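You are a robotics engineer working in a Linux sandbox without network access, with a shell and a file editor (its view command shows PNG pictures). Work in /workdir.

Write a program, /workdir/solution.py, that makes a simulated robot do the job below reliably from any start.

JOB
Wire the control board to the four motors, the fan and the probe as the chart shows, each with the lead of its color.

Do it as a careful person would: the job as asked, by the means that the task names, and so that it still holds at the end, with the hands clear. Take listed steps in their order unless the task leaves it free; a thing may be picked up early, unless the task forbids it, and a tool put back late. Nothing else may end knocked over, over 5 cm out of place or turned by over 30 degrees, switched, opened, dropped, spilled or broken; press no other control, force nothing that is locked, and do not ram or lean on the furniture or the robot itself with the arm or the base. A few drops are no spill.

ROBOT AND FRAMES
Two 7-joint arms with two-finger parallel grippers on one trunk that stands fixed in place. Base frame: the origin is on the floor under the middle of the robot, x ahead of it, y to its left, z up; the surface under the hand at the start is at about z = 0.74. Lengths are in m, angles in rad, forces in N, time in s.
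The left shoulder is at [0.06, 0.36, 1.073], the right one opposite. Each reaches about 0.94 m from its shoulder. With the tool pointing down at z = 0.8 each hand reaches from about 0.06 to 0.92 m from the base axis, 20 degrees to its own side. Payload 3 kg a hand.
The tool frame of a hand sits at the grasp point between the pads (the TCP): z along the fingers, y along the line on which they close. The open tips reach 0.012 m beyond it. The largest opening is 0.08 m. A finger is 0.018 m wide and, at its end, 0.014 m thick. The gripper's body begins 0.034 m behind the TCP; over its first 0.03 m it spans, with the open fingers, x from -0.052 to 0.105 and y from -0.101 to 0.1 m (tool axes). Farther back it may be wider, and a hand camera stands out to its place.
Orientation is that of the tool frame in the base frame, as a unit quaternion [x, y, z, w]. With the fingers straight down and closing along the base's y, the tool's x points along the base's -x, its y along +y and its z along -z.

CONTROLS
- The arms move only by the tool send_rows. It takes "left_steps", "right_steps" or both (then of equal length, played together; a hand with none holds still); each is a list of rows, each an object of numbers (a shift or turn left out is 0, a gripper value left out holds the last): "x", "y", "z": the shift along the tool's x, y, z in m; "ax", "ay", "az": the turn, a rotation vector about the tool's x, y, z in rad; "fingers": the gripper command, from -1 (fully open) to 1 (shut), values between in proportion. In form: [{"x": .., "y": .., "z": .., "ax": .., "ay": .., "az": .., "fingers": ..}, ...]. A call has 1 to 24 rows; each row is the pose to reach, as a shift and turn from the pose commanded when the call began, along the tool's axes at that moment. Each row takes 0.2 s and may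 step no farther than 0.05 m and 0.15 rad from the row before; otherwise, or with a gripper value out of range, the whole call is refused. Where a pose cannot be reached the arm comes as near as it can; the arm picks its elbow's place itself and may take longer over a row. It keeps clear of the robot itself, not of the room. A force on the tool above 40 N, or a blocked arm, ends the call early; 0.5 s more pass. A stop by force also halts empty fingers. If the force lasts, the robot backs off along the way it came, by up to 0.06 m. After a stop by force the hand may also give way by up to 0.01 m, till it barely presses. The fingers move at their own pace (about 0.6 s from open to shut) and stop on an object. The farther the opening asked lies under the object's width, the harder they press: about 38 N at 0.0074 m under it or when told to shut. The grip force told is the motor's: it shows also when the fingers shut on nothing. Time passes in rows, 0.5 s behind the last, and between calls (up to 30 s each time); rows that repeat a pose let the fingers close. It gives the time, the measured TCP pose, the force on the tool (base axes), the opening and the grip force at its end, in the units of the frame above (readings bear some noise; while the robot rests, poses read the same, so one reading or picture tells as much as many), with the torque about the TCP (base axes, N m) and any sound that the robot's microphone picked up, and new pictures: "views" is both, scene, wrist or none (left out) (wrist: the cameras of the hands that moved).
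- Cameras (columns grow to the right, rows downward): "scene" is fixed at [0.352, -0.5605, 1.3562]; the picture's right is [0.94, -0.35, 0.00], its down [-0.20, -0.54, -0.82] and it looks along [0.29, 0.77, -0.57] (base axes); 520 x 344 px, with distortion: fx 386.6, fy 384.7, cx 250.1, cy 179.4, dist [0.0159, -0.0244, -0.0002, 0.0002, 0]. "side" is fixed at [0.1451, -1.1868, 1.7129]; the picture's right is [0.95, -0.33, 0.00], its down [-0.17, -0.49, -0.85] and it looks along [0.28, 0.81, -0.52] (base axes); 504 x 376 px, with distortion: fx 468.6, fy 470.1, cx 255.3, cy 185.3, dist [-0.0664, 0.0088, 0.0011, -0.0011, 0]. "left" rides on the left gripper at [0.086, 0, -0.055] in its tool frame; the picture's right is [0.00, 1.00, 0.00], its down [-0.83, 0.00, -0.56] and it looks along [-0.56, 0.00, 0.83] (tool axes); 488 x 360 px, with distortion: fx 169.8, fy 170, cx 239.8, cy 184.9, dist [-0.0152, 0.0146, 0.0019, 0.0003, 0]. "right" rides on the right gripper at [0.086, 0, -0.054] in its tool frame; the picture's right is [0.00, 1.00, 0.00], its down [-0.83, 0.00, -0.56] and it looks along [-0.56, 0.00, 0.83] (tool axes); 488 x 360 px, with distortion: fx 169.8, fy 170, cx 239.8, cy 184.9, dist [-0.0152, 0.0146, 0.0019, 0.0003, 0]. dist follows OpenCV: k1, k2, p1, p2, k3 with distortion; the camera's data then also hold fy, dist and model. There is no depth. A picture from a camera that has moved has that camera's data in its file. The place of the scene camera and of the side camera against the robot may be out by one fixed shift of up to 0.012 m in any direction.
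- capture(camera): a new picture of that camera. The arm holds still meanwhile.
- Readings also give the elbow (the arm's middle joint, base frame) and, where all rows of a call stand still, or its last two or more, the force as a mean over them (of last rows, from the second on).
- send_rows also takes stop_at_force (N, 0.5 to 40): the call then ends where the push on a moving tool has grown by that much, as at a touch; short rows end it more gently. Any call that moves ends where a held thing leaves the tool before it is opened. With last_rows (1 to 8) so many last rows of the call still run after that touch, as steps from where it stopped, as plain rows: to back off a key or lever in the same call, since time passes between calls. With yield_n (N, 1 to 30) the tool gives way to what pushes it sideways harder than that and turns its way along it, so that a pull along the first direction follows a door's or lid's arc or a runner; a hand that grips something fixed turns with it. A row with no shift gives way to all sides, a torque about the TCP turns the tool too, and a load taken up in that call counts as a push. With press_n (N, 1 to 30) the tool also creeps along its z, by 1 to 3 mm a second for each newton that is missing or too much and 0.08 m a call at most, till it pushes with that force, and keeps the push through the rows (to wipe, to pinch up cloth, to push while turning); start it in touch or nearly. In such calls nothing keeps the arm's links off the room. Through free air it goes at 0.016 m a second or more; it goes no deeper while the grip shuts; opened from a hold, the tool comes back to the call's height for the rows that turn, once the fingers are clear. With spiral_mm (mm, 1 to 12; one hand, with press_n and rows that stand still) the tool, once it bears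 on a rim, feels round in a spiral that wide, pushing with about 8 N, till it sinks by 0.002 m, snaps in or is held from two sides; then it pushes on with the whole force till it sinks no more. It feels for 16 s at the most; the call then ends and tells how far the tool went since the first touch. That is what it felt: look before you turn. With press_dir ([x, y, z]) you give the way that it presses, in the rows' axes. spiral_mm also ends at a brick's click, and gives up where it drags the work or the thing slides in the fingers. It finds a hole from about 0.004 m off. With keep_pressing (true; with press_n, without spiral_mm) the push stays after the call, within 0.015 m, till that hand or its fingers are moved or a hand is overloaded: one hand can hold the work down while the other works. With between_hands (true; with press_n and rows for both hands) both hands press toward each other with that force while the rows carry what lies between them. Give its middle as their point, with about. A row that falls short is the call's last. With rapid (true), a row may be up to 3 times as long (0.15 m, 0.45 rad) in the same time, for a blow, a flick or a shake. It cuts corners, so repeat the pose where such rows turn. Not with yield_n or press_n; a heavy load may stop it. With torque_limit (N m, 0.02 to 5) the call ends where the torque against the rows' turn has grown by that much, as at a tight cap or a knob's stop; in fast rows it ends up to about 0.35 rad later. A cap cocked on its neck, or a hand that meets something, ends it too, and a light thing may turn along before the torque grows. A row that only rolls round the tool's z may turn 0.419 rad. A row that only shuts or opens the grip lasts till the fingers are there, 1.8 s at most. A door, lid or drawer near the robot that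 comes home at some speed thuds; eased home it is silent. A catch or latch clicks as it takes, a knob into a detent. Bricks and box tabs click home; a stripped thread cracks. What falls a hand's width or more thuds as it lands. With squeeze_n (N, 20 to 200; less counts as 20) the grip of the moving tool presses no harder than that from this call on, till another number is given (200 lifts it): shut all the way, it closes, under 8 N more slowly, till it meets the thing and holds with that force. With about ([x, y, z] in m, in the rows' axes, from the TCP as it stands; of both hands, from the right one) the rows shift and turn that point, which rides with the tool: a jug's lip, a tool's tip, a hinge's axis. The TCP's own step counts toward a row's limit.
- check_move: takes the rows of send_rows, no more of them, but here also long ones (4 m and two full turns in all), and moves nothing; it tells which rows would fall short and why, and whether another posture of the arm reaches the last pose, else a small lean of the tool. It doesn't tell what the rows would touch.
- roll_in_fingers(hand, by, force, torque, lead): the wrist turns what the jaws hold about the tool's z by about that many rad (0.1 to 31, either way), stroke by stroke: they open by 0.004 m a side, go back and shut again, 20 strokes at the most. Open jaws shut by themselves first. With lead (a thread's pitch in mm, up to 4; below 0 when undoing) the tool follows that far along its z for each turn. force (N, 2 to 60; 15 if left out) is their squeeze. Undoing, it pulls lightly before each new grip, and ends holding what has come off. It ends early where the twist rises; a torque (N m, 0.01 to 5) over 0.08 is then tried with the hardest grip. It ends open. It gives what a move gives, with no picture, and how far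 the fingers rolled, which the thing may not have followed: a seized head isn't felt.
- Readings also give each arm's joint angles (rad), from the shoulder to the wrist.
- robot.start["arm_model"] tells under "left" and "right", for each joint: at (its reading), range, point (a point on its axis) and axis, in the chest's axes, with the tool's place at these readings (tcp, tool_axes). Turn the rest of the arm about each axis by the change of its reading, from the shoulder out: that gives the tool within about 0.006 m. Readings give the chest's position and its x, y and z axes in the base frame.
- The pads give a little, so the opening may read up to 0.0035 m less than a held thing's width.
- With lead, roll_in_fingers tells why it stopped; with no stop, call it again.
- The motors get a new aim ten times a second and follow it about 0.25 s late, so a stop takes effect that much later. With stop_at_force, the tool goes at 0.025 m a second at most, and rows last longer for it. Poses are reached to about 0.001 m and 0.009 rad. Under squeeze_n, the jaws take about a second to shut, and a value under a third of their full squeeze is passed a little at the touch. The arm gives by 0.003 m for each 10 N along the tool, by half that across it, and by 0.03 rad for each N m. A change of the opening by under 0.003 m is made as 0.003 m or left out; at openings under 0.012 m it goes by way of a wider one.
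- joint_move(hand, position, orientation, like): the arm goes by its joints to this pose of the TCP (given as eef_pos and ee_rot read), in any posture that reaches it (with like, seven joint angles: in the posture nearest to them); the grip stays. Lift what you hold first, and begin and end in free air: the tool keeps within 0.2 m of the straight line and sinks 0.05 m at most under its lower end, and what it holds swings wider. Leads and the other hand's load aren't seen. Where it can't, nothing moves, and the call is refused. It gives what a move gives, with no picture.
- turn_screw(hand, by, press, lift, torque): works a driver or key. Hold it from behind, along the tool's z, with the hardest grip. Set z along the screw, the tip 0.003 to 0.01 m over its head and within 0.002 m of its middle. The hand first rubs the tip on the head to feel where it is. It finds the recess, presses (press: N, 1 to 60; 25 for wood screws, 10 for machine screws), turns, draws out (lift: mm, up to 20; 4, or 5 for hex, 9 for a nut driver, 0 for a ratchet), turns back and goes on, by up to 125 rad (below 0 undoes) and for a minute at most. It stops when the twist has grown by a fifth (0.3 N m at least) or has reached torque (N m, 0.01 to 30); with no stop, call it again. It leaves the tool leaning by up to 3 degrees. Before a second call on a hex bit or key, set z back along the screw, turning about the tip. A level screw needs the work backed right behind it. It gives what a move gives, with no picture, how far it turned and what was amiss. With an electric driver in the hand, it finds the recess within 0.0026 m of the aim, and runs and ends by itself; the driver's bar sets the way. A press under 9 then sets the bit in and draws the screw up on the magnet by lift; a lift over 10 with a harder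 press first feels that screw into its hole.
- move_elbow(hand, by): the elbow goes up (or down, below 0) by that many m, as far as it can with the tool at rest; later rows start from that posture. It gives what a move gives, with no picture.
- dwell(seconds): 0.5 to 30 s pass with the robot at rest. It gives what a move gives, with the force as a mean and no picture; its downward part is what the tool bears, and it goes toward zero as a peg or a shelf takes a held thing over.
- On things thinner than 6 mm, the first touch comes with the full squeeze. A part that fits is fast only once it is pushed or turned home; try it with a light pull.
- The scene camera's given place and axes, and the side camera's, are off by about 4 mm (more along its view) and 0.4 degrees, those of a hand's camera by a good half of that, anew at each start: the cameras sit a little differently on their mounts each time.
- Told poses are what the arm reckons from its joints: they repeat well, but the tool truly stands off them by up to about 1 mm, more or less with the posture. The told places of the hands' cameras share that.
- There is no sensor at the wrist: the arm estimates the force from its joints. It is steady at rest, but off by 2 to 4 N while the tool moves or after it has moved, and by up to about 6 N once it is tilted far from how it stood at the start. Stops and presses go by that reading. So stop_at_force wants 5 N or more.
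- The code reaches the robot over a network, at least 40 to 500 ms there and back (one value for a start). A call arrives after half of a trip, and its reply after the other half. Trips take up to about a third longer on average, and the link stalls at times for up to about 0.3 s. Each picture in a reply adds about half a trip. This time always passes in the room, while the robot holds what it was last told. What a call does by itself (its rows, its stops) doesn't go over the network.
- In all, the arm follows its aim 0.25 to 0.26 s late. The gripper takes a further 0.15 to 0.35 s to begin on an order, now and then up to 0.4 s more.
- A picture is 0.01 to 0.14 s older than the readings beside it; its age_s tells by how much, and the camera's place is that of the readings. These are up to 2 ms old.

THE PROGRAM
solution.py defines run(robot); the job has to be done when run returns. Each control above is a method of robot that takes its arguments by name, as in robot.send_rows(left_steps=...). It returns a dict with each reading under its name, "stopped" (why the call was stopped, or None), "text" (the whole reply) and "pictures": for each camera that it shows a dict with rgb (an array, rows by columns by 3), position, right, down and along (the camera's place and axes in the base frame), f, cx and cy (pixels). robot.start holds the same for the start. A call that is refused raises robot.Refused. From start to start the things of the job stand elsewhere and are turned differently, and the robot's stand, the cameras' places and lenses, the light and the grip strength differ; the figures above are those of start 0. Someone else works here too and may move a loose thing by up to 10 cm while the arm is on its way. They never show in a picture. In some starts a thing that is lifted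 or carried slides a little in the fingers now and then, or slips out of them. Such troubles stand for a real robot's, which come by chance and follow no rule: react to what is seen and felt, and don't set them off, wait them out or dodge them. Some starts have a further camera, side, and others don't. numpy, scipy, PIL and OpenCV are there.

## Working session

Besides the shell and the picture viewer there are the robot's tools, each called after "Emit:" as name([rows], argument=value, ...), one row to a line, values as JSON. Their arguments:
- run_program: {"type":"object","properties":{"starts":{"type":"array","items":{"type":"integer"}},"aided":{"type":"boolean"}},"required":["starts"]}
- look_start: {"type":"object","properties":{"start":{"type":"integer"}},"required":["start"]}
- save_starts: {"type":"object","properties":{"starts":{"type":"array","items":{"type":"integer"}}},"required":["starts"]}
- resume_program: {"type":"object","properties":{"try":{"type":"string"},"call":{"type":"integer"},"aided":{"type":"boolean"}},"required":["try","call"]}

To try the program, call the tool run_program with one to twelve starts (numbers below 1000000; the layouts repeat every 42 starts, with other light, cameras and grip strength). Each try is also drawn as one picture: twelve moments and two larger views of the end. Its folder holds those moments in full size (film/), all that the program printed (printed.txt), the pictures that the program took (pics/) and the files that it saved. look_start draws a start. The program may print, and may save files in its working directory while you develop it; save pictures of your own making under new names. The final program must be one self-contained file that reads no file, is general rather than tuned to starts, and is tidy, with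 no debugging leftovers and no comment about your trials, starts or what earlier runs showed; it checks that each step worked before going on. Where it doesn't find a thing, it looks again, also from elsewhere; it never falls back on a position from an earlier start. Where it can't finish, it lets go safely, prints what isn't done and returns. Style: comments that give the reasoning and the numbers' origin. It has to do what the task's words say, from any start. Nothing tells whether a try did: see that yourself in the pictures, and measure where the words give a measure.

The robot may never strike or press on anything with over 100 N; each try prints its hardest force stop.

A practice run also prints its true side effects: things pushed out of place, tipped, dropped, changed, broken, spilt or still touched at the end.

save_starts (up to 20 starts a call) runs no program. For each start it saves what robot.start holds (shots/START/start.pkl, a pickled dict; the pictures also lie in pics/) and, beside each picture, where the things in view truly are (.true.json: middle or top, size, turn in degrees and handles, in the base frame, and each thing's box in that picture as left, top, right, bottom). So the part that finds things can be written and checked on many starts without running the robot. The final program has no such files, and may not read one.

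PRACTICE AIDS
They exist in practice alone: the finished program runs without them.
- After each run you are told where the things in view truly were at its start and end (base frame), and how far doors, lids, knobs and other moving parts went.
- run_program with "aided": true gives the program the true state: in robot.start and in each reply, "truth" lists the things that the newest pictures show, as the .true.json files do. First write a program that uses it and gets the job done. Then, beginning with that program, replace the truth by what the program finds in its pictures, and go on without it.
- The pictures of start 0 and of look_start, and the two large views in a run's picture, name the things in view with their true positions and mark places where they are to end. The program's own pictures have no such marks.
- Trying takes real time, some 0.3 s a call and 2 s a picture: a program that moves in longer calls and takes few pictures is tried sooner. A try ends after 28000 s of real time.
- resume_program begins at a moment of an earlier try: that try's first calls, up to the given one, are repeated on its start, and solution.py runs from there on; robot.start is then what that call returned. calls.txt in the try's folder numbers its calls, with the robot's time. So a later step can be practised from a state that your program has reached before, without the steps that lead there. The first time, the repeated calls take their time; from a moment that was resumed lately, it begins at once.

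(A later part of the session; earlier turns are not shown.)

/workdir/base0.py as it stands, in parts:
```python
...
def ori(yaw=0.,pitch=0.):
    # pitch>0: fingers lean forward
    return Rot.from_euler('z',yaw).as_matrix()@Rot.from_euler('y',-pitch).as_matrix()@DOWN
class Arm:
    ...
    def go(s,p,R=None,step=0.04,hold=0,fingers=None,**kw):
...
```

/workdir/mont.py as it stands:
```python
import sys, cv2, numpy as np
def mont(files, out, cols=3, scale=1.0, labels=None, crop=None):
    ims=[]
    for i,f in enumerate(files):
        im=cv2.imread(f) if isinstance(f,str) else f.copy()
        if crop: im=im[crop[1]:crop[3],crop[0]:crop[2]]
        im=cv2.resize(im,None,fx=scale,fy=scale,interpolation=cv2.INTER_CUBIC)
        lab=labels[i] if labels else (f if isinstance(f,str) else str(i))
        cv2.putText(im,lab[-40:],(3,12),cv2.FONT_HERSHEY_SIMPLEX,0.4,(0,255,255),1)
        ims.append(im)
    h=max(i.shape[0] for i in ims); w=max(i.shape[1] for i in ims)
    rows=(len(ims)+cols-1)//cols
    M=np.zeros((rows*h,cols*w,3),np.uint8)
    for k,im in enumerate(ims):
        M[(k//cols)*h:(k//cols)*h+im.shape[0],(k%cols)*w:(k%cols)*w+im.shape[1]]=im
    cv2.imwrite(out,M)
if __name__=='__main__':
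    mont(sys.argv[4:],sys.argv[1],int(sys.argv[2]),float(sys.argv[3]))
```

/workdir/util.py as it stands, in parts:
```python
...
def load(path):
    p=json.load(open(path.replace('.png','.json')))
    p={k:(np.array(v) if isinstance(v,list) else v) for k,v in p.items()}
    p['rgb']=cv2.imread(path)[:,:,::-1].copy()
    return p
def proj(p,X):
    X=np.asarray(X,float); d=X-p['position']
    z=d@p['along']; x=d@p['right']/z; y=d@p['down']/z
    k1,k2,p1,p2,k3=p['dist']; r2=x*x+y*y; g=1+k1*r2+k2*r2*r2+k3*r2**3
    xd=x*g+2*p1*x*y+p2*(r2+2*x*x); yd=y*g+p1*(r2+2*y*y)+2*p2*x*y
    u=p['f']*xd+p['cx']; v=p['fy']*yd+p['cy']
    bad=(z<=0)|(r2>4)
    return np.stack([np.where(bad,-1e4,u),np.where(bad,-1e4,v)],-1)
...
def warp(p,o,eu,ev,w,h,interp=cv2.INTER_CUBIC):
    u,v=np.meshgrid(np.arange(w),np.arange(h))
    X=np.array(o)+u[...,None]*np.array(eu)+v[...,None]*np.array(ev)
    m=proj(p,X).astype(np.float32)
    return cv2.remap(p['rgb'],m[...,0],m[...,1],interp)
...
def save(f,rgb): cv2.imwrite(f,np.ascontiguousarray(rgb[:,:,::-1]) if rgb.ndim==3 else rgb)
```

View /workdir/tmp/m.png

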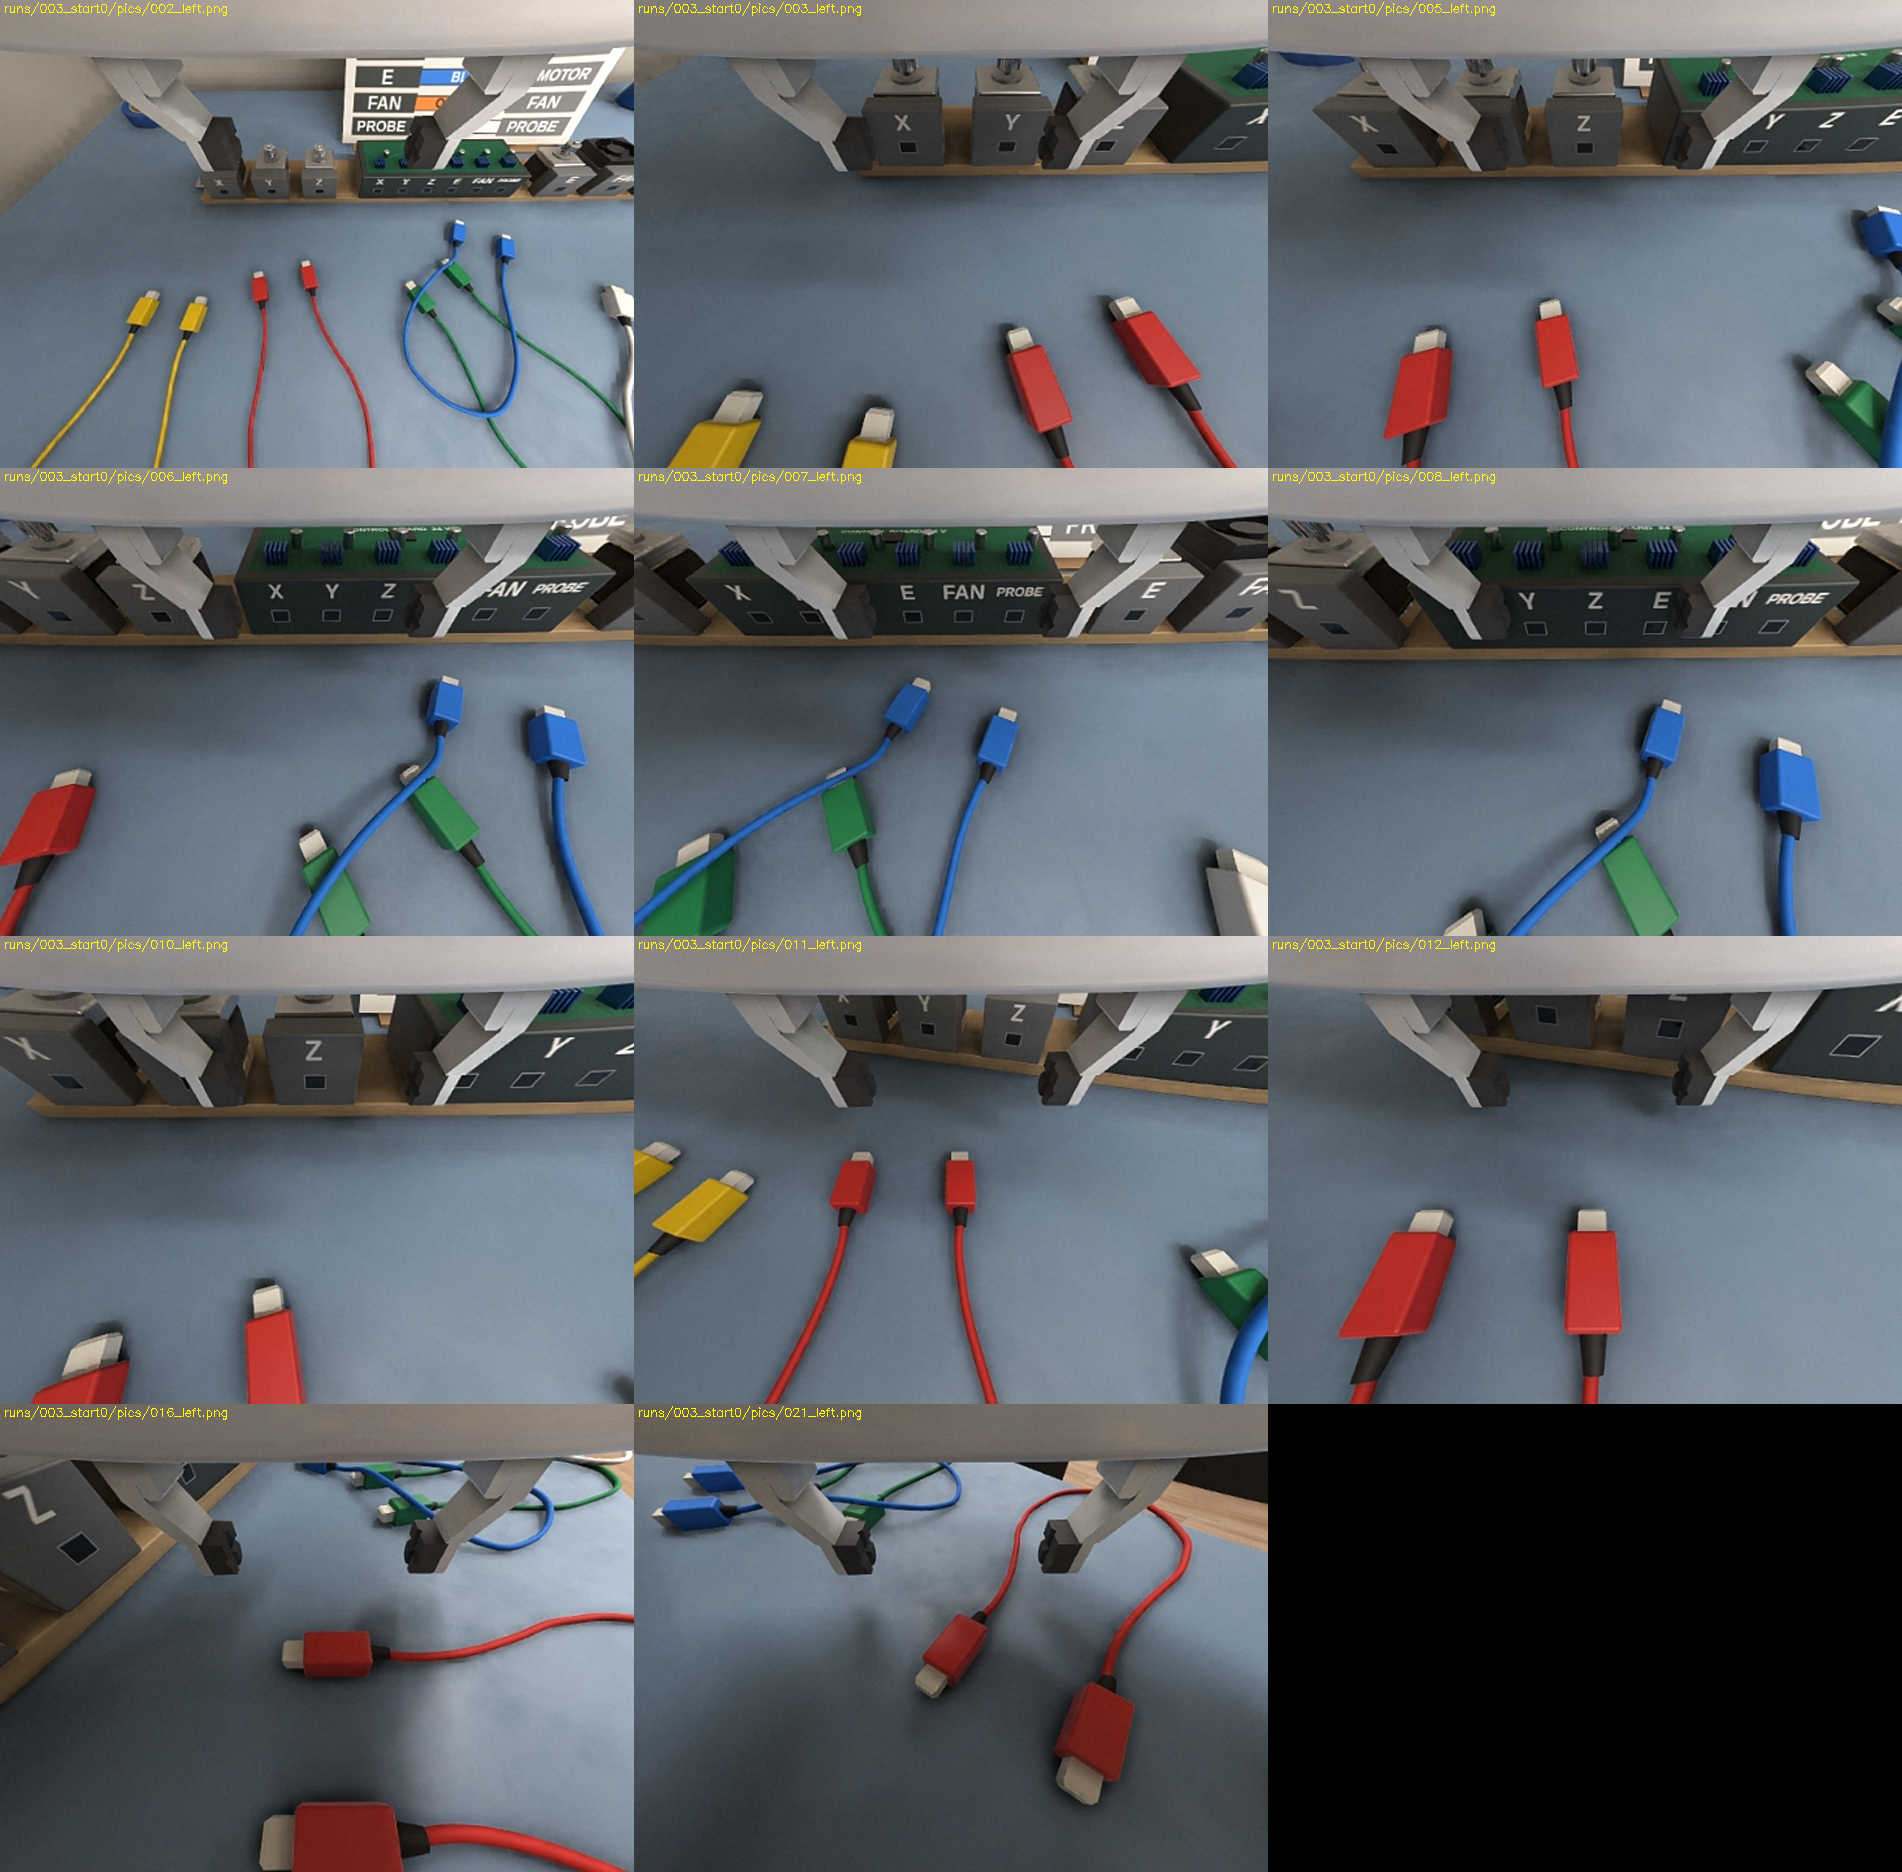

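```bash
cd /workdir; python3 - <<'EOF'
from util import *
D='runs/003_start0/pics/'
# plane sweep
def face(p,x,y1=0.55,y0=-0.2,res=0.0004): return warp(p,[x,y1,0.81],[0,-res,0],[0,0,-res],int((y1-y0)/res),int(0.075/res))
P={n:load(D+n+'.png') for n in ['003_left','005_left','010_left','006_left','008_left','007_left','027_right','028_right','029_right']}
for a,b,y1,y0 in [('006_left','008_left',0.25,0.19),('007_left','008_left',0.18,0.08),('003_left','005_left',0.52,0.48),('005_left','010_left',0.37,0.33),('027_right','028_right',0.12,0.08),('028_right','029_right',-0.10,-0.14)]:
    best=[]
    for x in np.arange(0.755,0.78,0.0005):
        A=face(P[a],x,y1,y0)[45:130].mean(2); B=face(P[b],x,y1,y0)[45:130].mean(2)
        best.append((np.corrcoef(A.ravel(),B.ravel())[0,1],x))
    print(a,b,max(best))
ims=[np.clip(face(p,0.765)*1.6,0,255).astype(np.uint8) for p in P.values()]
save('tmp/m.png',np.vstack(ims))
a=load(D+'021_left.png')['rgb'][::-1,::-1]; b=load(D+'016_left.png')['rgb'][::-1,::-1]; c=load(D+'012_left.png')['rgb'][::-1,::-1]
z=lambda im:cv2.resize(np.clip(im*1.5,0,255).astype(np.uint8),None,fx=5,fy=5,interpolation=cv2.INTER_CUBIC)
save('tmp/m2.png',np.vstack([np.hstack([z(a[200:320,290:410]),z(b[240:360,180:300]),z(b[50:170,0:120])]),np.hstack([z(c[200:320,190:310]),z(c[200:320,40:160]),z(c[30:150,368:488])])]))
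EOF
```

```text
006_left 008_left (np.float64(0.903817969362302), np.float64(0.7579999999999997))
007_left 008_left (np.float64(0.5661504058129164), np.float64(0.7589999999999996))
003_left 005_left (np.float64(0.6270370060193977), np.float64(0.7584999999999996))
005_left 010_left (np.float64(0.8744370074122171), np.float64(0.755))
027_right 028_right (np.float64(0.41861214223183657), np.float64(0.7584999999999996))
028_right 029_right (np.float64(0.7003503587538203), np.float64(0.7579999999999997))
```

View /workdir/tmp/m.png

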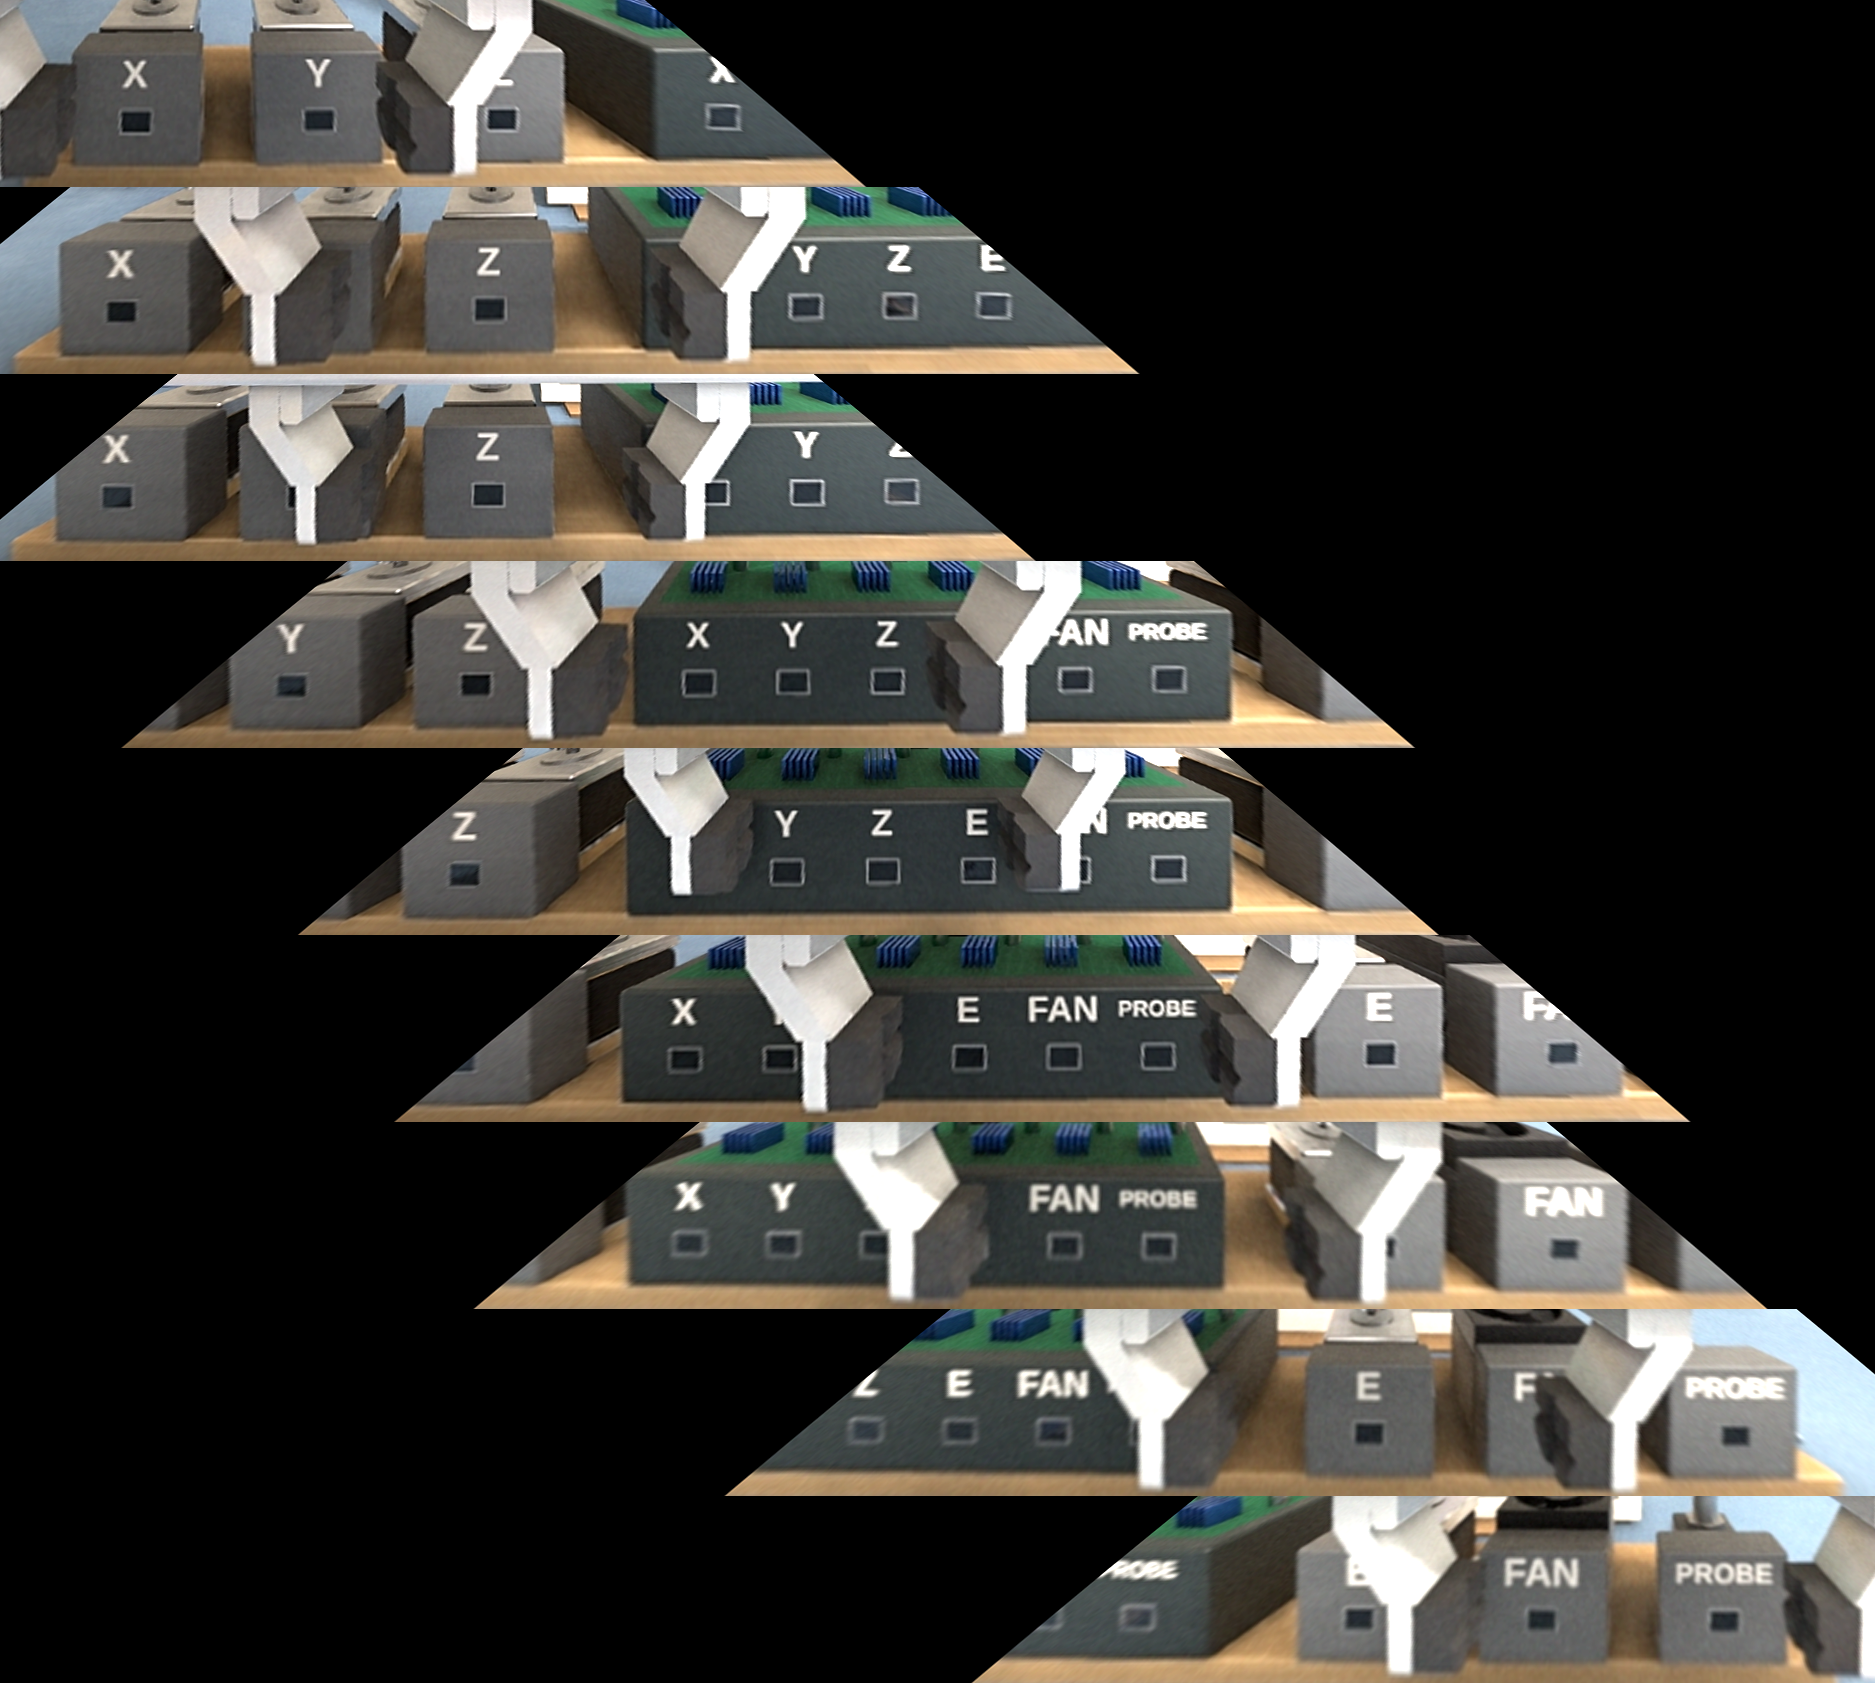

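View /workdir/tmp/m2.png

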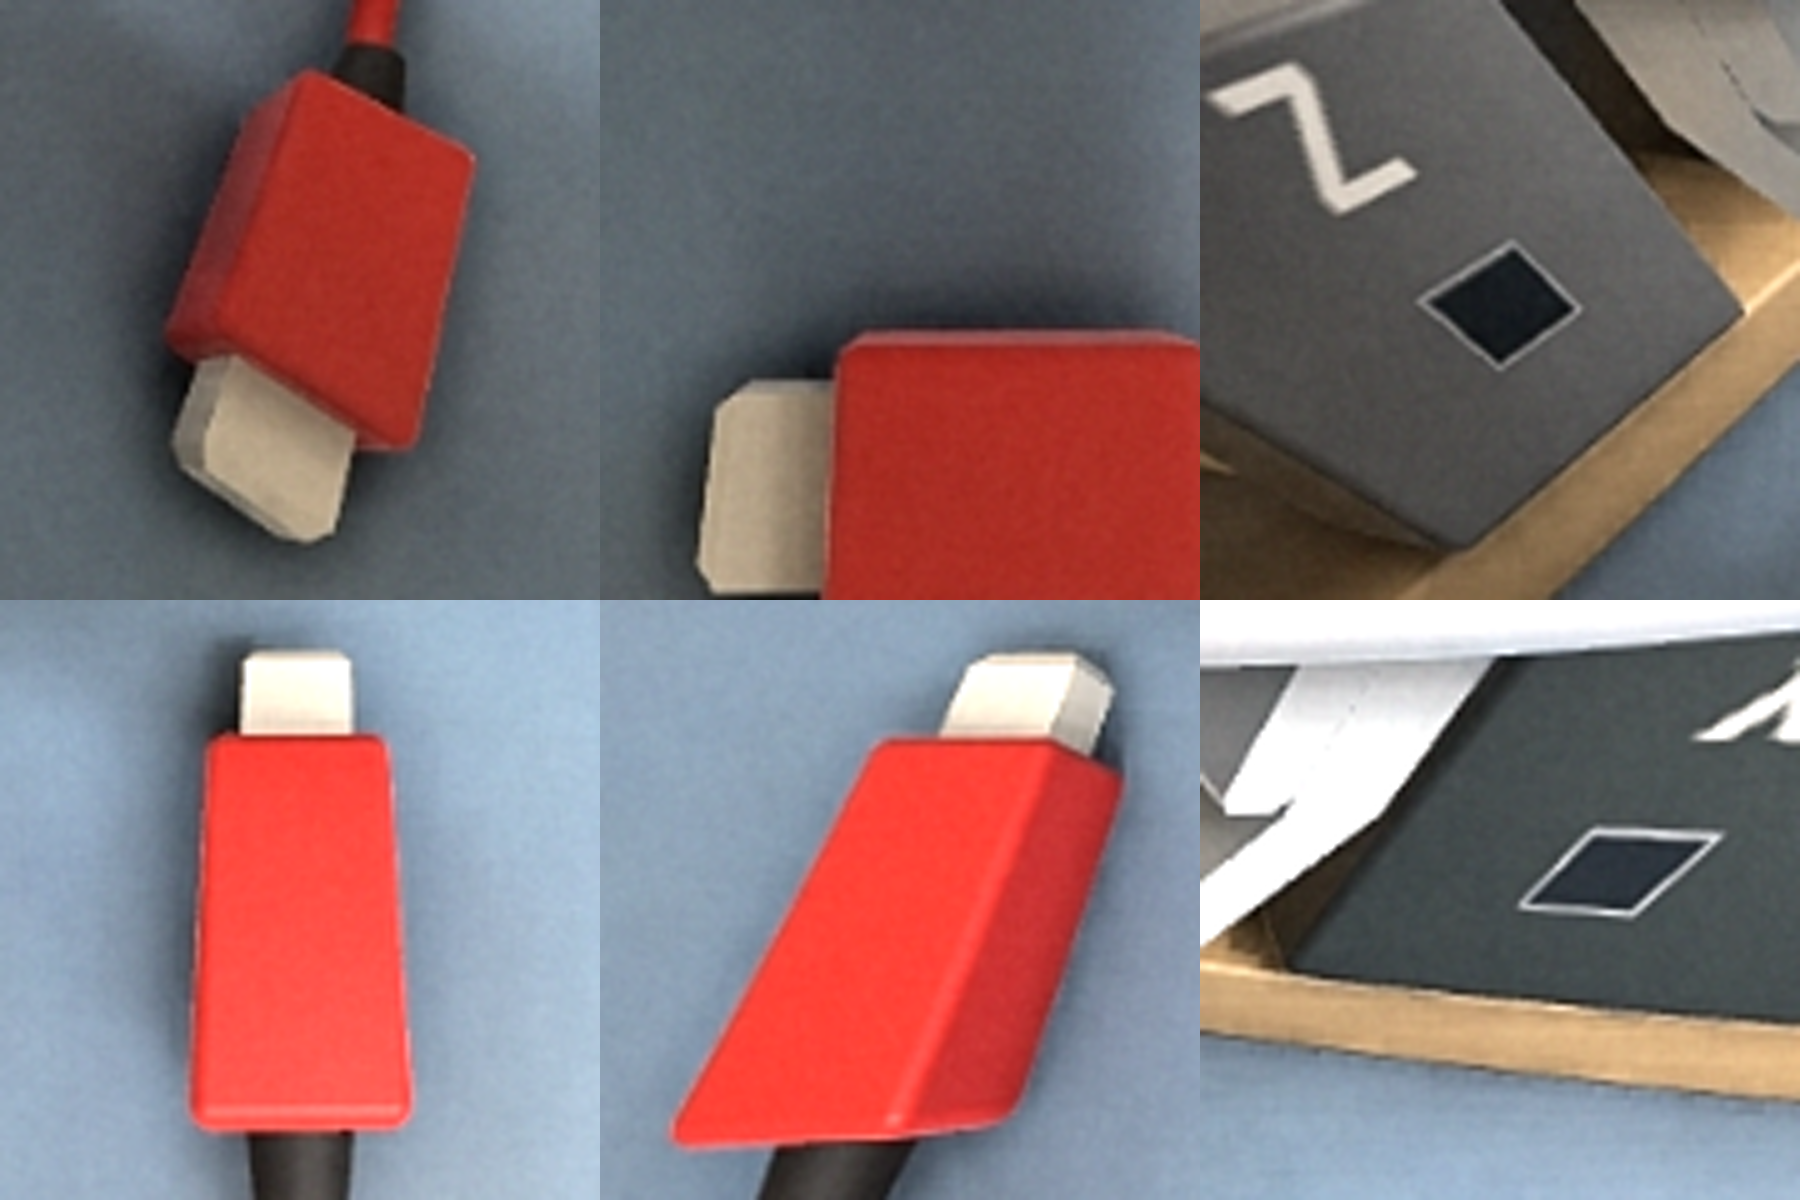

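```bash
cd /workdir; cat > ba0.py <<'EOF'
from util import *
import glob
from scipy.optimize import least_squares
from scipy.spatial.transform import Rotation as Rot
D='runs/003_start0/pics/'
S=np.array([.31,.24,.17,.09,.054,.018,-.018,-.054,-.09,-.17,-.24,-.31])
res=0.0002
def tmpl():
    u,v=np.meshgrid(np.arange(-45,46)*res,np.arange(-38,39)*res)
    t=np.full(u.shape,0.4); t[(abs(u)<.0063)&(abs(v)<.005)]=1; t[(abs(u)<.0055)&(abs(v)<.0042)]=0.1
    return cv2.GaussianBlur(t.astype(np.float32),(0,0),2)
T=tmpl(); obs=[]; crops=[]
for f in sorted(glob.glob(D+'*left.png'))[2:]+sorted(glob.glob(D+'*right.png'))[2:]:
    p=load(f)
    for i,s in enumerate(S):
        c=np.array([0.758,0.182+s,0.766])
        if np.linalg.norm(c-p['position'])>0.24: continue
        uv=proj(p,c)
        if not(15<uv[0]<473 and 0<uv[1]<305): continue
        im=warp(p,c+[0,70*res,60*res],[0,-res,0],[0,0,-res],141,121).mean(2).astype(np.float32)
        m=cv2.matchTemplate(im,T,cv2.TM_CCOEFF_NORMED); _,mx,_,l=cv2.minMaxLoc(m)
        if mx<0.6: continue
        X=c+[0,-(l[0]-25)*res,-(l[1]-22)*res]
        obs.append((p,'left' in f,i,proj(p,X),f[-12:],mx)); crops.append((np.linalg.norm(c-p['position']),im[l[1]:l[1]+77,l[0]:l[0]+91]))
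def fun(x):
    r=[]
    for p,left,i,uv,_,_ in obs:
        c=x[16:22] if left else x[22:28]
        A=np.array([p['right'],p['down'],p['along']]).T; q=dict(p); q['position']=p['position']+A@c[:3]/1000
        q['right'],q['down'],q['along']=(A@Rot.from_rotvec(c[3:]/1000).as_matrix()).T
        s=S[i]+x[4+i]/1000; X=np.array([0.758+x[0]/1000-s*np.sin(x[3]/1000),0.182+x[1]/1000+s,0.766+x[2]/1000])
        r+=list((proj(q,X)-uv)/0.3)
    return np.r_[r,x[4:16]/5,x[16:19]/2,x[19:22]/4,x[22:25]/2,x[25:28]/4]
o=least_squares(fun,np.zeros(28),loss='soft_l1'); np.set_printoptions(precision=2,suppress=True,linewidth=150)
print(len(obs),o.x[:4],o.x[4:16],o.x[16:],np.std(o.fun[:2*len(obs)])*.3,sep='\n')
print(np.sqrt(np.diag(np.linalg.inv(o.jac.T@o.jac))))
crops.sort(key=lambda c:c[0]); a=np.mean([c[1] for c in crops[:8]],0)
print(a[30:46].mean(0)); print(a[:,35:55].mean(1))
EOF
python3 ba0.py; cat runs/003_start0/calls.txt | head -8
```

```text
42
[ 0.44 -0.58 -0.19 -0.62]
[ 3.72  3.5   3.61 -1.65 -1.3  -1.49 -1.55 -1.6  -1.61 -0.   -0.    0.  ]
[ 0.87 -0.39  0.26 -0.85  1.91  6.07  2.72  0.44 -0.12 -0.22 -1.67 -3.33]
0.18890173264875373
[0.18 1.95 1.47 0.8  1.93 1.92 1.92 1.92 1.92 1.92 1.92 1.92 1.92 5.   5.   5.   0.41 0.86 1.21 2.11 0.9  0.82 0.77 0.98 1.22 3.23 2.96 2.04]
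[40.02 40.14 40.29 40.33 40.21 40.01 39.7  39.47 39.64 40.17 41.2  44.12 50.11 59.33 68.88 74.24 71.95 61.8  47.9  34.57 25.13 20.58 19.48 19.94
 20.24 20.63 20.98 21.3  21.53 21.67 21.76 21.72 21.68 21.68 21.82 21.97 22.05 22.04 22.01 22.01 22.08 22.1  22.18 22.26 22.37 22.54 22.6  22.68
 22.73 22.62 22.55 22.5  22.52 22.56 22.56 22.49 22.4  22.33 22.31 22.29 22.28 22.17 22.14 22.1  22.04 21.65 21.08 20.77 21.38 23.53 28.75 38.07
 51.13 64.31 73.34 75.54 70.75 61.8  52.56 45.78 42.29 41.11 40.94 41.04 41.45 41.96 42.39 42.62 42.79 42.92 42.93]
[40.5  40.55 40.59 40.62 40.59 40.68 40.76 41.03 41.54 42.61 44.31 46.57 50.91 58.   66.5  72.32 71.56 64.09 52.98 41.54 32.3  25.64 22.23 20.98
 21.06 21.25 21.2  21.49 21.79 22.15 22.31 22.34 22.33 22.23 22.17 22.13 22.22 22.36 22.46 22.5  22.49 22.54 22.51 22.44 22.33 22.19 22.02 21.97
 21.84 21.56 21.15 20.57 20.11 19.9  21.29 25.02 32.58 43.53 55.72 65.83 69.77 67.09 60.89 54.21 49.25 46.39 44.73 43.84 43.29 43.01 42.87 42.99
 43.17 43.33 43.45 43.46 43.44]
1 2.5 s send_rows
2 4.7 s send_rows
3 6.7 s send_rows
4 8.3 s send_rows
5 9.9 s send_rows
6 11.5 s send_rows
7 12.9 s send_rows
8 14.7 s send_rows
```

```bash
cd /workdir
cat base0.py > solution.py; cat >> solution.py <<'EOF'
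def gap(g): return 1-g/0.04
def extra(o): print('   ',[l for l in o['text'].split('\n') if not l.startswith(('left_','right_','chest','time','left joints'))])
def run(robot):
    L=Arm(robot,'left'); R=Arm(robot,'right')
    R.go([0.5,-0.3,1.0])
    for c,ty,off in [([0.639,0.369],0.27,(0,0)),([0.625,0.427],0.495,(0.002,0.001))]:
        yaw=np.radians(14); a=np.array([np.cos(yaw),np.sin(yaw),0])
        g=np.r_[c,0.7535]-0.007*a
        L.go(g+[0,0,0.06],ori(yaw),hold=1,fingers=gap(0.032),views='wrist')
        L.go(g,step=0.015,hold=1,views='wrist')
        L.go(g,fingers=1,hold=1,views='wrist')
        L.go(g+[0,0,0.04],step=0.015,hold=1,views='wrist')
        t=np.array([0.7585-0.0255,ty+off[0],0.7725+off[1]])
        L.go(t+[-0.02,0,0.02],ori(),step=0.02,hold=1,views='wrist')
        L.go(t+[-0.02,0,0],step=0.02,hold=1,views='wrist')
        L.go(t+[-0.004,0,0],step=0.02,hold=1,views='wrist')
        for d in np.arange(-0.002,0.0141,0.001):
            o=L.go(t+[d,0,0],hold=2,views='wrist' if round(d*1000)%4==0 else 'none'); extra(o); print('    mean',o.get('left_mean force'))
            if o['left_force'][0]<-28: break
        robot.capture(camera='left')
        o=L.go(L.p,fingers=gap(0.023),hold=1,views='wrist'); extra(o)
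        o=L.go(L.p+[0,0,0.04],step=0.01,hold=1,views='wrist'); extra(o)
EOF
```

```text
(no output)
```

Emit:
run_program(starts=[0], aided=true)

```text
start 0: the program ran to its end; ended at 56 s after 43 calls; force stops 6, the hardest at 47 N; side effects: none; picture: runs/004_start0/film.png
truly, at the start (base frame, m): red lead middle [0.51, 0.367, 0.743]; red plug middle [0.639, 0.369, 0.747], turned -76.0 degrees; red plug middle [0.625, 0.427, 0.747], turned -76.0 degrees; yellow lead middle [0.472, 0.539, 0.742]; yellow plug middle [0.594, 0.495, 0.747], turned -96.0 degrees; yellow plug middle [0.6, 0.555, 0.747], turned -96.0 degrees; green lead middle [0.516, 0.151, 0.743]; green plug middle [0.641, 0.186, 0.747], turned -61.0 degrees; green plug middle [0.612, 0.239, 0.747], turned -61.0 degrees; blue lead middle [0.582, 0.196, 0.748]; blue plug middle [0.702, 0.161, 0.747], turned -114.0 degrees; blue plug middle [0.677, 0.106, 0.747], turned -114.0 degrees; orange lead middle [0.544, -0.172, 0.743]; orange plug middle [0.666, -0.129, 0.747], turned -84.0 degrees; orange plug middle [0.672, -0.189, 0.747], turned -84.0 degrees; white lead middle [0.479, 0.049, 0.744]
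truly, at the end (base frame, m): red lead middle [0.619, 0.397, 0.743]; red plug middle [0.731, 0.27, 0.747], turned -125.0 degrees; red plug middle [0.742, 0.5, 0.747], turned -70.0 degrees; yellow lead middle [0.472, 0.539, 0.742]; yellow plug middle [0.594, 0.495, 0.747], turned -96.0 degrees; yellow plug middle [0.6, 0.555, 0.747], turned -96.0 degrees; green lead middle [0.516, 0.151, 0.743]; green plug middle [0.641, 0.186, 0.747], turned -61.0 degrees; green plug middle [0.612, 0.239, 0.747], turned -61.0 degrees; blue lead middle [0.582, 0.196, 0.748]; blue plug middle [0.702, 0.161, 0.747], turned -114.0 degrees; blue plug middle [0.677, 0.106, 0.747], turned -114.0 degrees; orange lead middle [0.544, -0.172, 0.743]; orange plug middle [0.666, -0.129, 0.747], turned -84.0 degrees; orange plug middle [0.672, -0.189, 0.747], turned -84.0 degrees; white lead middle [0.479, 0.049, 0.744]
stopped in row 3 (left hand): the force on the tool passed its limit at 43 N (the readings are from after the stop); the commanded pose is now the measured one']
    mean [-39.96, -3.74, 13.66]
left t 52.7 to [0.735  0.497  0.7735] err [-7.5  0.1 -1. ] [-0.002  0.01  -0.002] F [-30.0, -4.2, 9.6] [0.04, -0.08, -0.03] gap 0.015 37.9 None
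time: 52.7
left_eef_pos: [0.7275, 0.4971, 0.7725]
left_ee_rot: [-0.002, 1.0, -0.001, -0.016]
left_force: [-30.0, -4.2, 9.6]
left_mean force: [-29.29, -3.97, 9.47]
left_ft_torque: [0.04, -0.08, -0.03]
left_finger_gap: 0.015
left_finger_force: 37.9
left_joint angles: [-0.258, 0.843, 0.065, 1.6, -0.079, 0.733, -0.15]
left_elbow: [0.3421, 0.4291, 1.222]
right_eef_pos: [0.5, -0.2997, 1.0002]
right_ee_rot: [0.001, 1.0, 0.0, 0.001]
right_force: [1.3, 1.1, -1.9]
right_mean force: [1.23, 1.24, -1.83]
right_ft_torque: [-0.13, 0.01, 0.06]
right_finger_gap: 0.08
right_finger_force: 0.0
right_joint angles: [0.213, -0.213, -0.077, 2.506, -0.021, 0.846, 0.154]
right_elbow: [0.0749, -0.363, 1.399]
left joints allow a turn about the tool's z of: [3.84, -2.618]
chest position: [-0.0008, -0.0001, 1.0729]
chest axes: [[1.0, 0.0, 0.0009], [0.0, 1.0, 0.0002], [-0.0009, -0.0002, 1.0]]
stops so far: 6, the hardest at 47 N
    ['stops so far: 6, the hardest at 47 N']
    mean [-29.29, -3.97, 9.47]
left t 54.4 to [0.7275 0.4971 0.7725] err [ 1.  -0.8 -0.6] [-0.     0.002 -0.   ] F [0.0, 0.8, 3.0] [0.02, 0.03, -0.03] gap 0.023 0.0 None
    ['stops so far: 6, the hardest at 47 N']
left t 56.2 to [0.7275 0.4971 0.8125] err [8.2 0.6 1.1] [ 0.004 -0.012 -0.   ] F [0.6, 0.6, 3.1] [0.1, 0.07, -0.06] gap 0.023 0.2 None
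time: 56.2
left_eef_pos: [0.7357, 0.4977, 0.8136]
left_ee_rot: [-0.002, 1.0, 0.001, -0.01]
left_force: [0.6, 0.6, 3.1]
left_ft_torque: [0.1, 0.07, -0.06]
left_finger_gap: 0.023
left_finger_force: 0.2
left_joint angles: [-0.257, 0.775, 0.066, 1.6, -0.075, 0.789, -0.152]
left_elbow: [0.3318, 0.4259, 1.2408]
right_eef_pos: [0.5006, -0.2991, 0.9997]
right_ee_rot: [0.001, 1.0, 0.0, 0.0]
right_force: [0.9, 0.5, 0.8]
right_ft_torque: [-0.04, 0.03, 0.01]
right_finger_gap: 0.08
right_finger_force: 0.1
right_joint angles: [0.213, -0.213, -0.077, 2.506, -0.021, 0.846, 0.154]
right_elbow: [0.0749, -0.363, 1.399]
left joints allow a turn about the tool's z of: [3.84, -2.618]
chest position: [0.0, 0.0001, 1.0729]
chest axes: [[1.0, 0.0, 0.0], [0.0, 1.0, 0.0], [0.0, 0.0, 1.0]]
stops so far: 6, the hardest at 47 N
    ['stops so far: 6, the hardest at 47 N']
```

```bash
cd /workdir; grep -E "^left t|mean \[|^    \[" runs/004_start0/printed.txt | grep -v "stops so far: ., the hardest at .. N'\]$" | cut -c1-200 | head -50; cat > show.py <<'EOF'
import sys,glob,cv2
from mont import mont
# show.py run a b [cols scale crop]
d=glob.glob(f'runs/{int(sys.argv[1]):03d}_*')[0]; a,b=int(sys.argv[2]),int(sys.argv[3])
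fs=[f for f in sorted(glob.glob(d+'/pics/*.png')) if a<=int(f.split('/')[-1].split('_')[0])<=b]
fs.sort(key=lambda f:int(f.split('/')[-1].split('_')[0]))
cols=int(sys.argv[4]) if len(sys.argv)>4 else 4; sc=float(sys.argv[5]) if len(sys.argv)>5 else 1
crop=eval(sys.argv[6]) if len(sys.argv)>6 else None
mont([cv2.imread(f)[::-1,::-1] if ('left' in f or 'right' in f) else cv2.imread(f) for f in fs],'tmp/m.png',cols,sc,labels=[f.split('/')[-1] for f in fs],crop=crop)
print(len(fs))
EOF
python3 show.py 4 1 40 5 2 "(160,30,340,200)"
```

```text
left t 5.1 to [0.6322 0.3673 0.8135] err [-0.2 -0.3 -0.9] [-0.     0.002 -0.002] F [0.9, -0.8, -0.6] [0.04, 0.11, 0.08] gap 0.0323 0.1 None
left t 6.7 to [0.6322 0.3673 0.7535] err [-0.1 -0.   0. ] [ 0.     0.    -0.002] F [-0.4, -1.0, 3.0] [0.18, -0.03, 0.14] gap 0.0323 0.0 None
left t 8.1 to [0.6322 0.3673 0.7535] err [-0.1 -0.   0. ] [ 0.     0.    -0.002] F [-0.3, -1.1, 3.0] [0.19, -0.02, 0.14] gap 0.0154 37.9 None
left t 9.5 to [0.6322 0.3673 0.7935] err [ 0.4  0.2 -0.1] [ 0.     0.    -0.002] F [1.3, 0.3, 1.0] [-0.08, 0.06, 0.15] gap 0.0154 38.4 None
left t 11.8 to [0.713  0.27   0.7925] err [ 0.   0.  -0.3] [0.    0.    0.002] F [1.7, 1.0, 1.8] [-0.12, 0.19, 0.02] gap 0.0154 37.7 None
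left t 13.0 to [0.713  0.27   0.7725] err [0.  0.4 0.6] [0.    0.    0.002] F [0.1, 0.7, 0.5] [0.0, 0.02, 0.14] gap 0.0154 37.7 None
left t 14.0 to [0.729  0.27   0.7725] err [-0.2  0.5  0.4] [0.    0.    0.002] F [0.7, -0.6, 1.6] [0.09, 0.06, 0.03] gap 0.0154 37.7 None
left t 15.2 to [0.731  0.27   0.7725] err [ 0.2 -0.2  0.3] [0.    0.    0.002] F [1.8, 1.2, 2.8] [0.02, 0.22, 0.01] gap 0.0154 37.9 None
    []
    mean [1.83, 0.8, 2.45]
left t 16.4 to [0.732  0.27   0.7725] err [0.7 0.6 0.1] [0.    0.    0.002] F [-0.1, 0.1, 0.7] [0.12, -0.02, -0.02] gap 0.0154 37.6 None
    []
    mean [0.1, 0.3, 0.89]
left t 17.5 to [0.733  0.27   0.7725] err [0.2 0.3 0.1] [0.    0.    0.002] F [-0.7, 0.4, 0.1] [0.09, 0.1, -0.01] gap 0.0154 37.9 None
    []
    mean [-0.61, 0.45, 0.33]
left t 18.7 to [0.734  0.27   0.7725] err [-0.8  0.3  0.2] [0.    0.002 0.004] F [-2.9, 1.1, 0.7] [0.08, 0.1, 0.0] gap 0.0154 37.7 None
    []
    mean [-2.93, 1.09, 0.79]
left t 19.9 to [0.735  0.27   0.7725] err [-2.   0.5  0.4] [0.    0.004 0.002] F [-7.3, 0.6, 1.9] [0.08, 0.1, -0.01] gap 0.0154 37.3 None
    []
    mean [-7.28, 0.62, 1.99]
left t 21.1 to [0.736  0.27   0.7725] err [-3.   0.5  0.4] [0.    0.004 0.002] F [-10.6, 1.4, 2.8] [0.08, 0.08, -0.02] gap 0.0154 38.2 None
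    []
    mean [-10.64, 1.35, 2.95]
left t 22.2 to [0.737  0.27   0.7725] err [-4.   0.5  0.4] [0.    0.004 0.002] F [-13.8, 2.2, 3.9] [0.08, 0.09, 0.0] gap 0.0154 37.9 None
    []
    mean [-13.91, 2.19, 3.93]
left t 23.5 to [0.738  0.27   0.7725] err [-5.   0.5  0.4] [0.    0.006 0.   ] F [-18.0, 1.6, 5.1] [0.09, 0.08, -0.04] gap 0.0154 37.7 None
    []
    mean [-18.04, 1.7, 5.12]
left t 24.6 to [0.739  0.27   0.7725] err [-5.7 -0.1 -1.2] [ 0.002  0.008 -0.   ] F [-2.7, 0.1, 1.2] [0.15, 0.18, -0.01] gap 0.0154 38.1 stopped in row 3 (left hand): the force on the tool passed its 
    ['stops so far: 1, the hardest at 41 N', 'stopped in row 3 (left hand): the force on the tool passed its limit at 41 N (the readings are from after the stop); the commanded pose is now the measure
    mean [-36.39, 4.28, 12.03]
left t 25.8 to [0.74   0.27   0.7725] err [-6.6 -0.1 -0.9] [ 0.002  0.01  -0.   ] F [-23.5, 1.2, 6.6] [0.16, 0.21, 0.01] gap 0.0154 37.3 None
    mean [-23.46, 1.09, 6.74]
left t 26.7 to [0.741  0.27   0.7725] err [-6.5 -0.8 -1.2] [0.   0.01 0.  ] F [-2.1, -0.7, 2.4] [0.16, 0.23, 0.08] gap 0.0154 37.8 stopped in row 2 (left hand): the force on the tool passed its limit 
    ['stops so far: 2, the hardest at 46 N', 'stopped in row 2 (left hand): the force on the tool passed its limit at 46 N (the readings are from after the stop); the commanded pose is now the measure
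left t 27.9 to [0.742  0.27   0.7725] err [-7.5 -0.8 -1.2] [ 0.002  0.01  -0.002] F [-21.6, -1.5, 7.4] [0.26, 0.2, 0.13] gap 0.0154 38.4 None
    mean [-21.73, -1.39, 7.54]
left t 28.9 to [0.743  0.27   0.7725] err [-7.2 -1.7 -2.4] [0.   0.01 0.  ] F [-1.3, -0.3, 3.4] [0.06, 0.11, 0.01] gap 0.0154 38.2 stopped in row 2 (left hand): the force on the tool passed its limit 
    ['stops so far: 3, the hardest at 47 N', 'stopped in row 2 (left hand): the force on the tool passed its limit at 47 N (the readings are from after the stop); the commanded pose is now the measure
left t 30.0 to [0.744  0.27   0.7725] err [-8.1 -1.6 -2.1] [ 0.002  0.012 -0.   ] F [-25.5, -1.8, 8.3] [0.03, 0.15, 0.07] gap 0.0154 38.0 None
    mean [-25.29, -1.84, 8.46]
left t 31.0 to [0.745  0.27   0.7725] err [-7.5 -1.9 -2.8] [-0.002  0.01   0.   ] F [-0.5, 2.2, 1.3] [-0.17, -0.12, 0.04] gap 0.0154 38.0 stopped in row 2 (left hand): the force on the tool passed its
    ['stops so far: 4, the hardest at 47 N', 'stopped in row 2 (left hand): the force on the tool passed its limit at 47 N (the readings are from after the stop); the commanded pose is now the measure
left t 32.2 to [0.746  0.27   0.7725] err [-7.9 -1.5 -2.2] [0.    0.012 0.   ] F [-20.0, -0.6, 6.4] [0.0, 0.01, 0.03] gap 0.0154 38.3 None
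    mean [-19.89, -0.62, 6.54]
left t 33.1 to [0.747  0.27   0.7725] err [-8.1 -2.  -3.3] [-0.     0.012 -0.002] F [-1.6, 2.1, 1.9] [-0.11, 0.16, 0.11] gap 0.0154 38.1 stopped in row 2 (left hand): the force on the tool passed its 
    ['stops so far: 5, the hardest at 47 N', 'stopped in row 2 (left hand): the force on the tool passed its limit at 46 N (the readings are from after the stop); the commanded pose is now the measure
19
```

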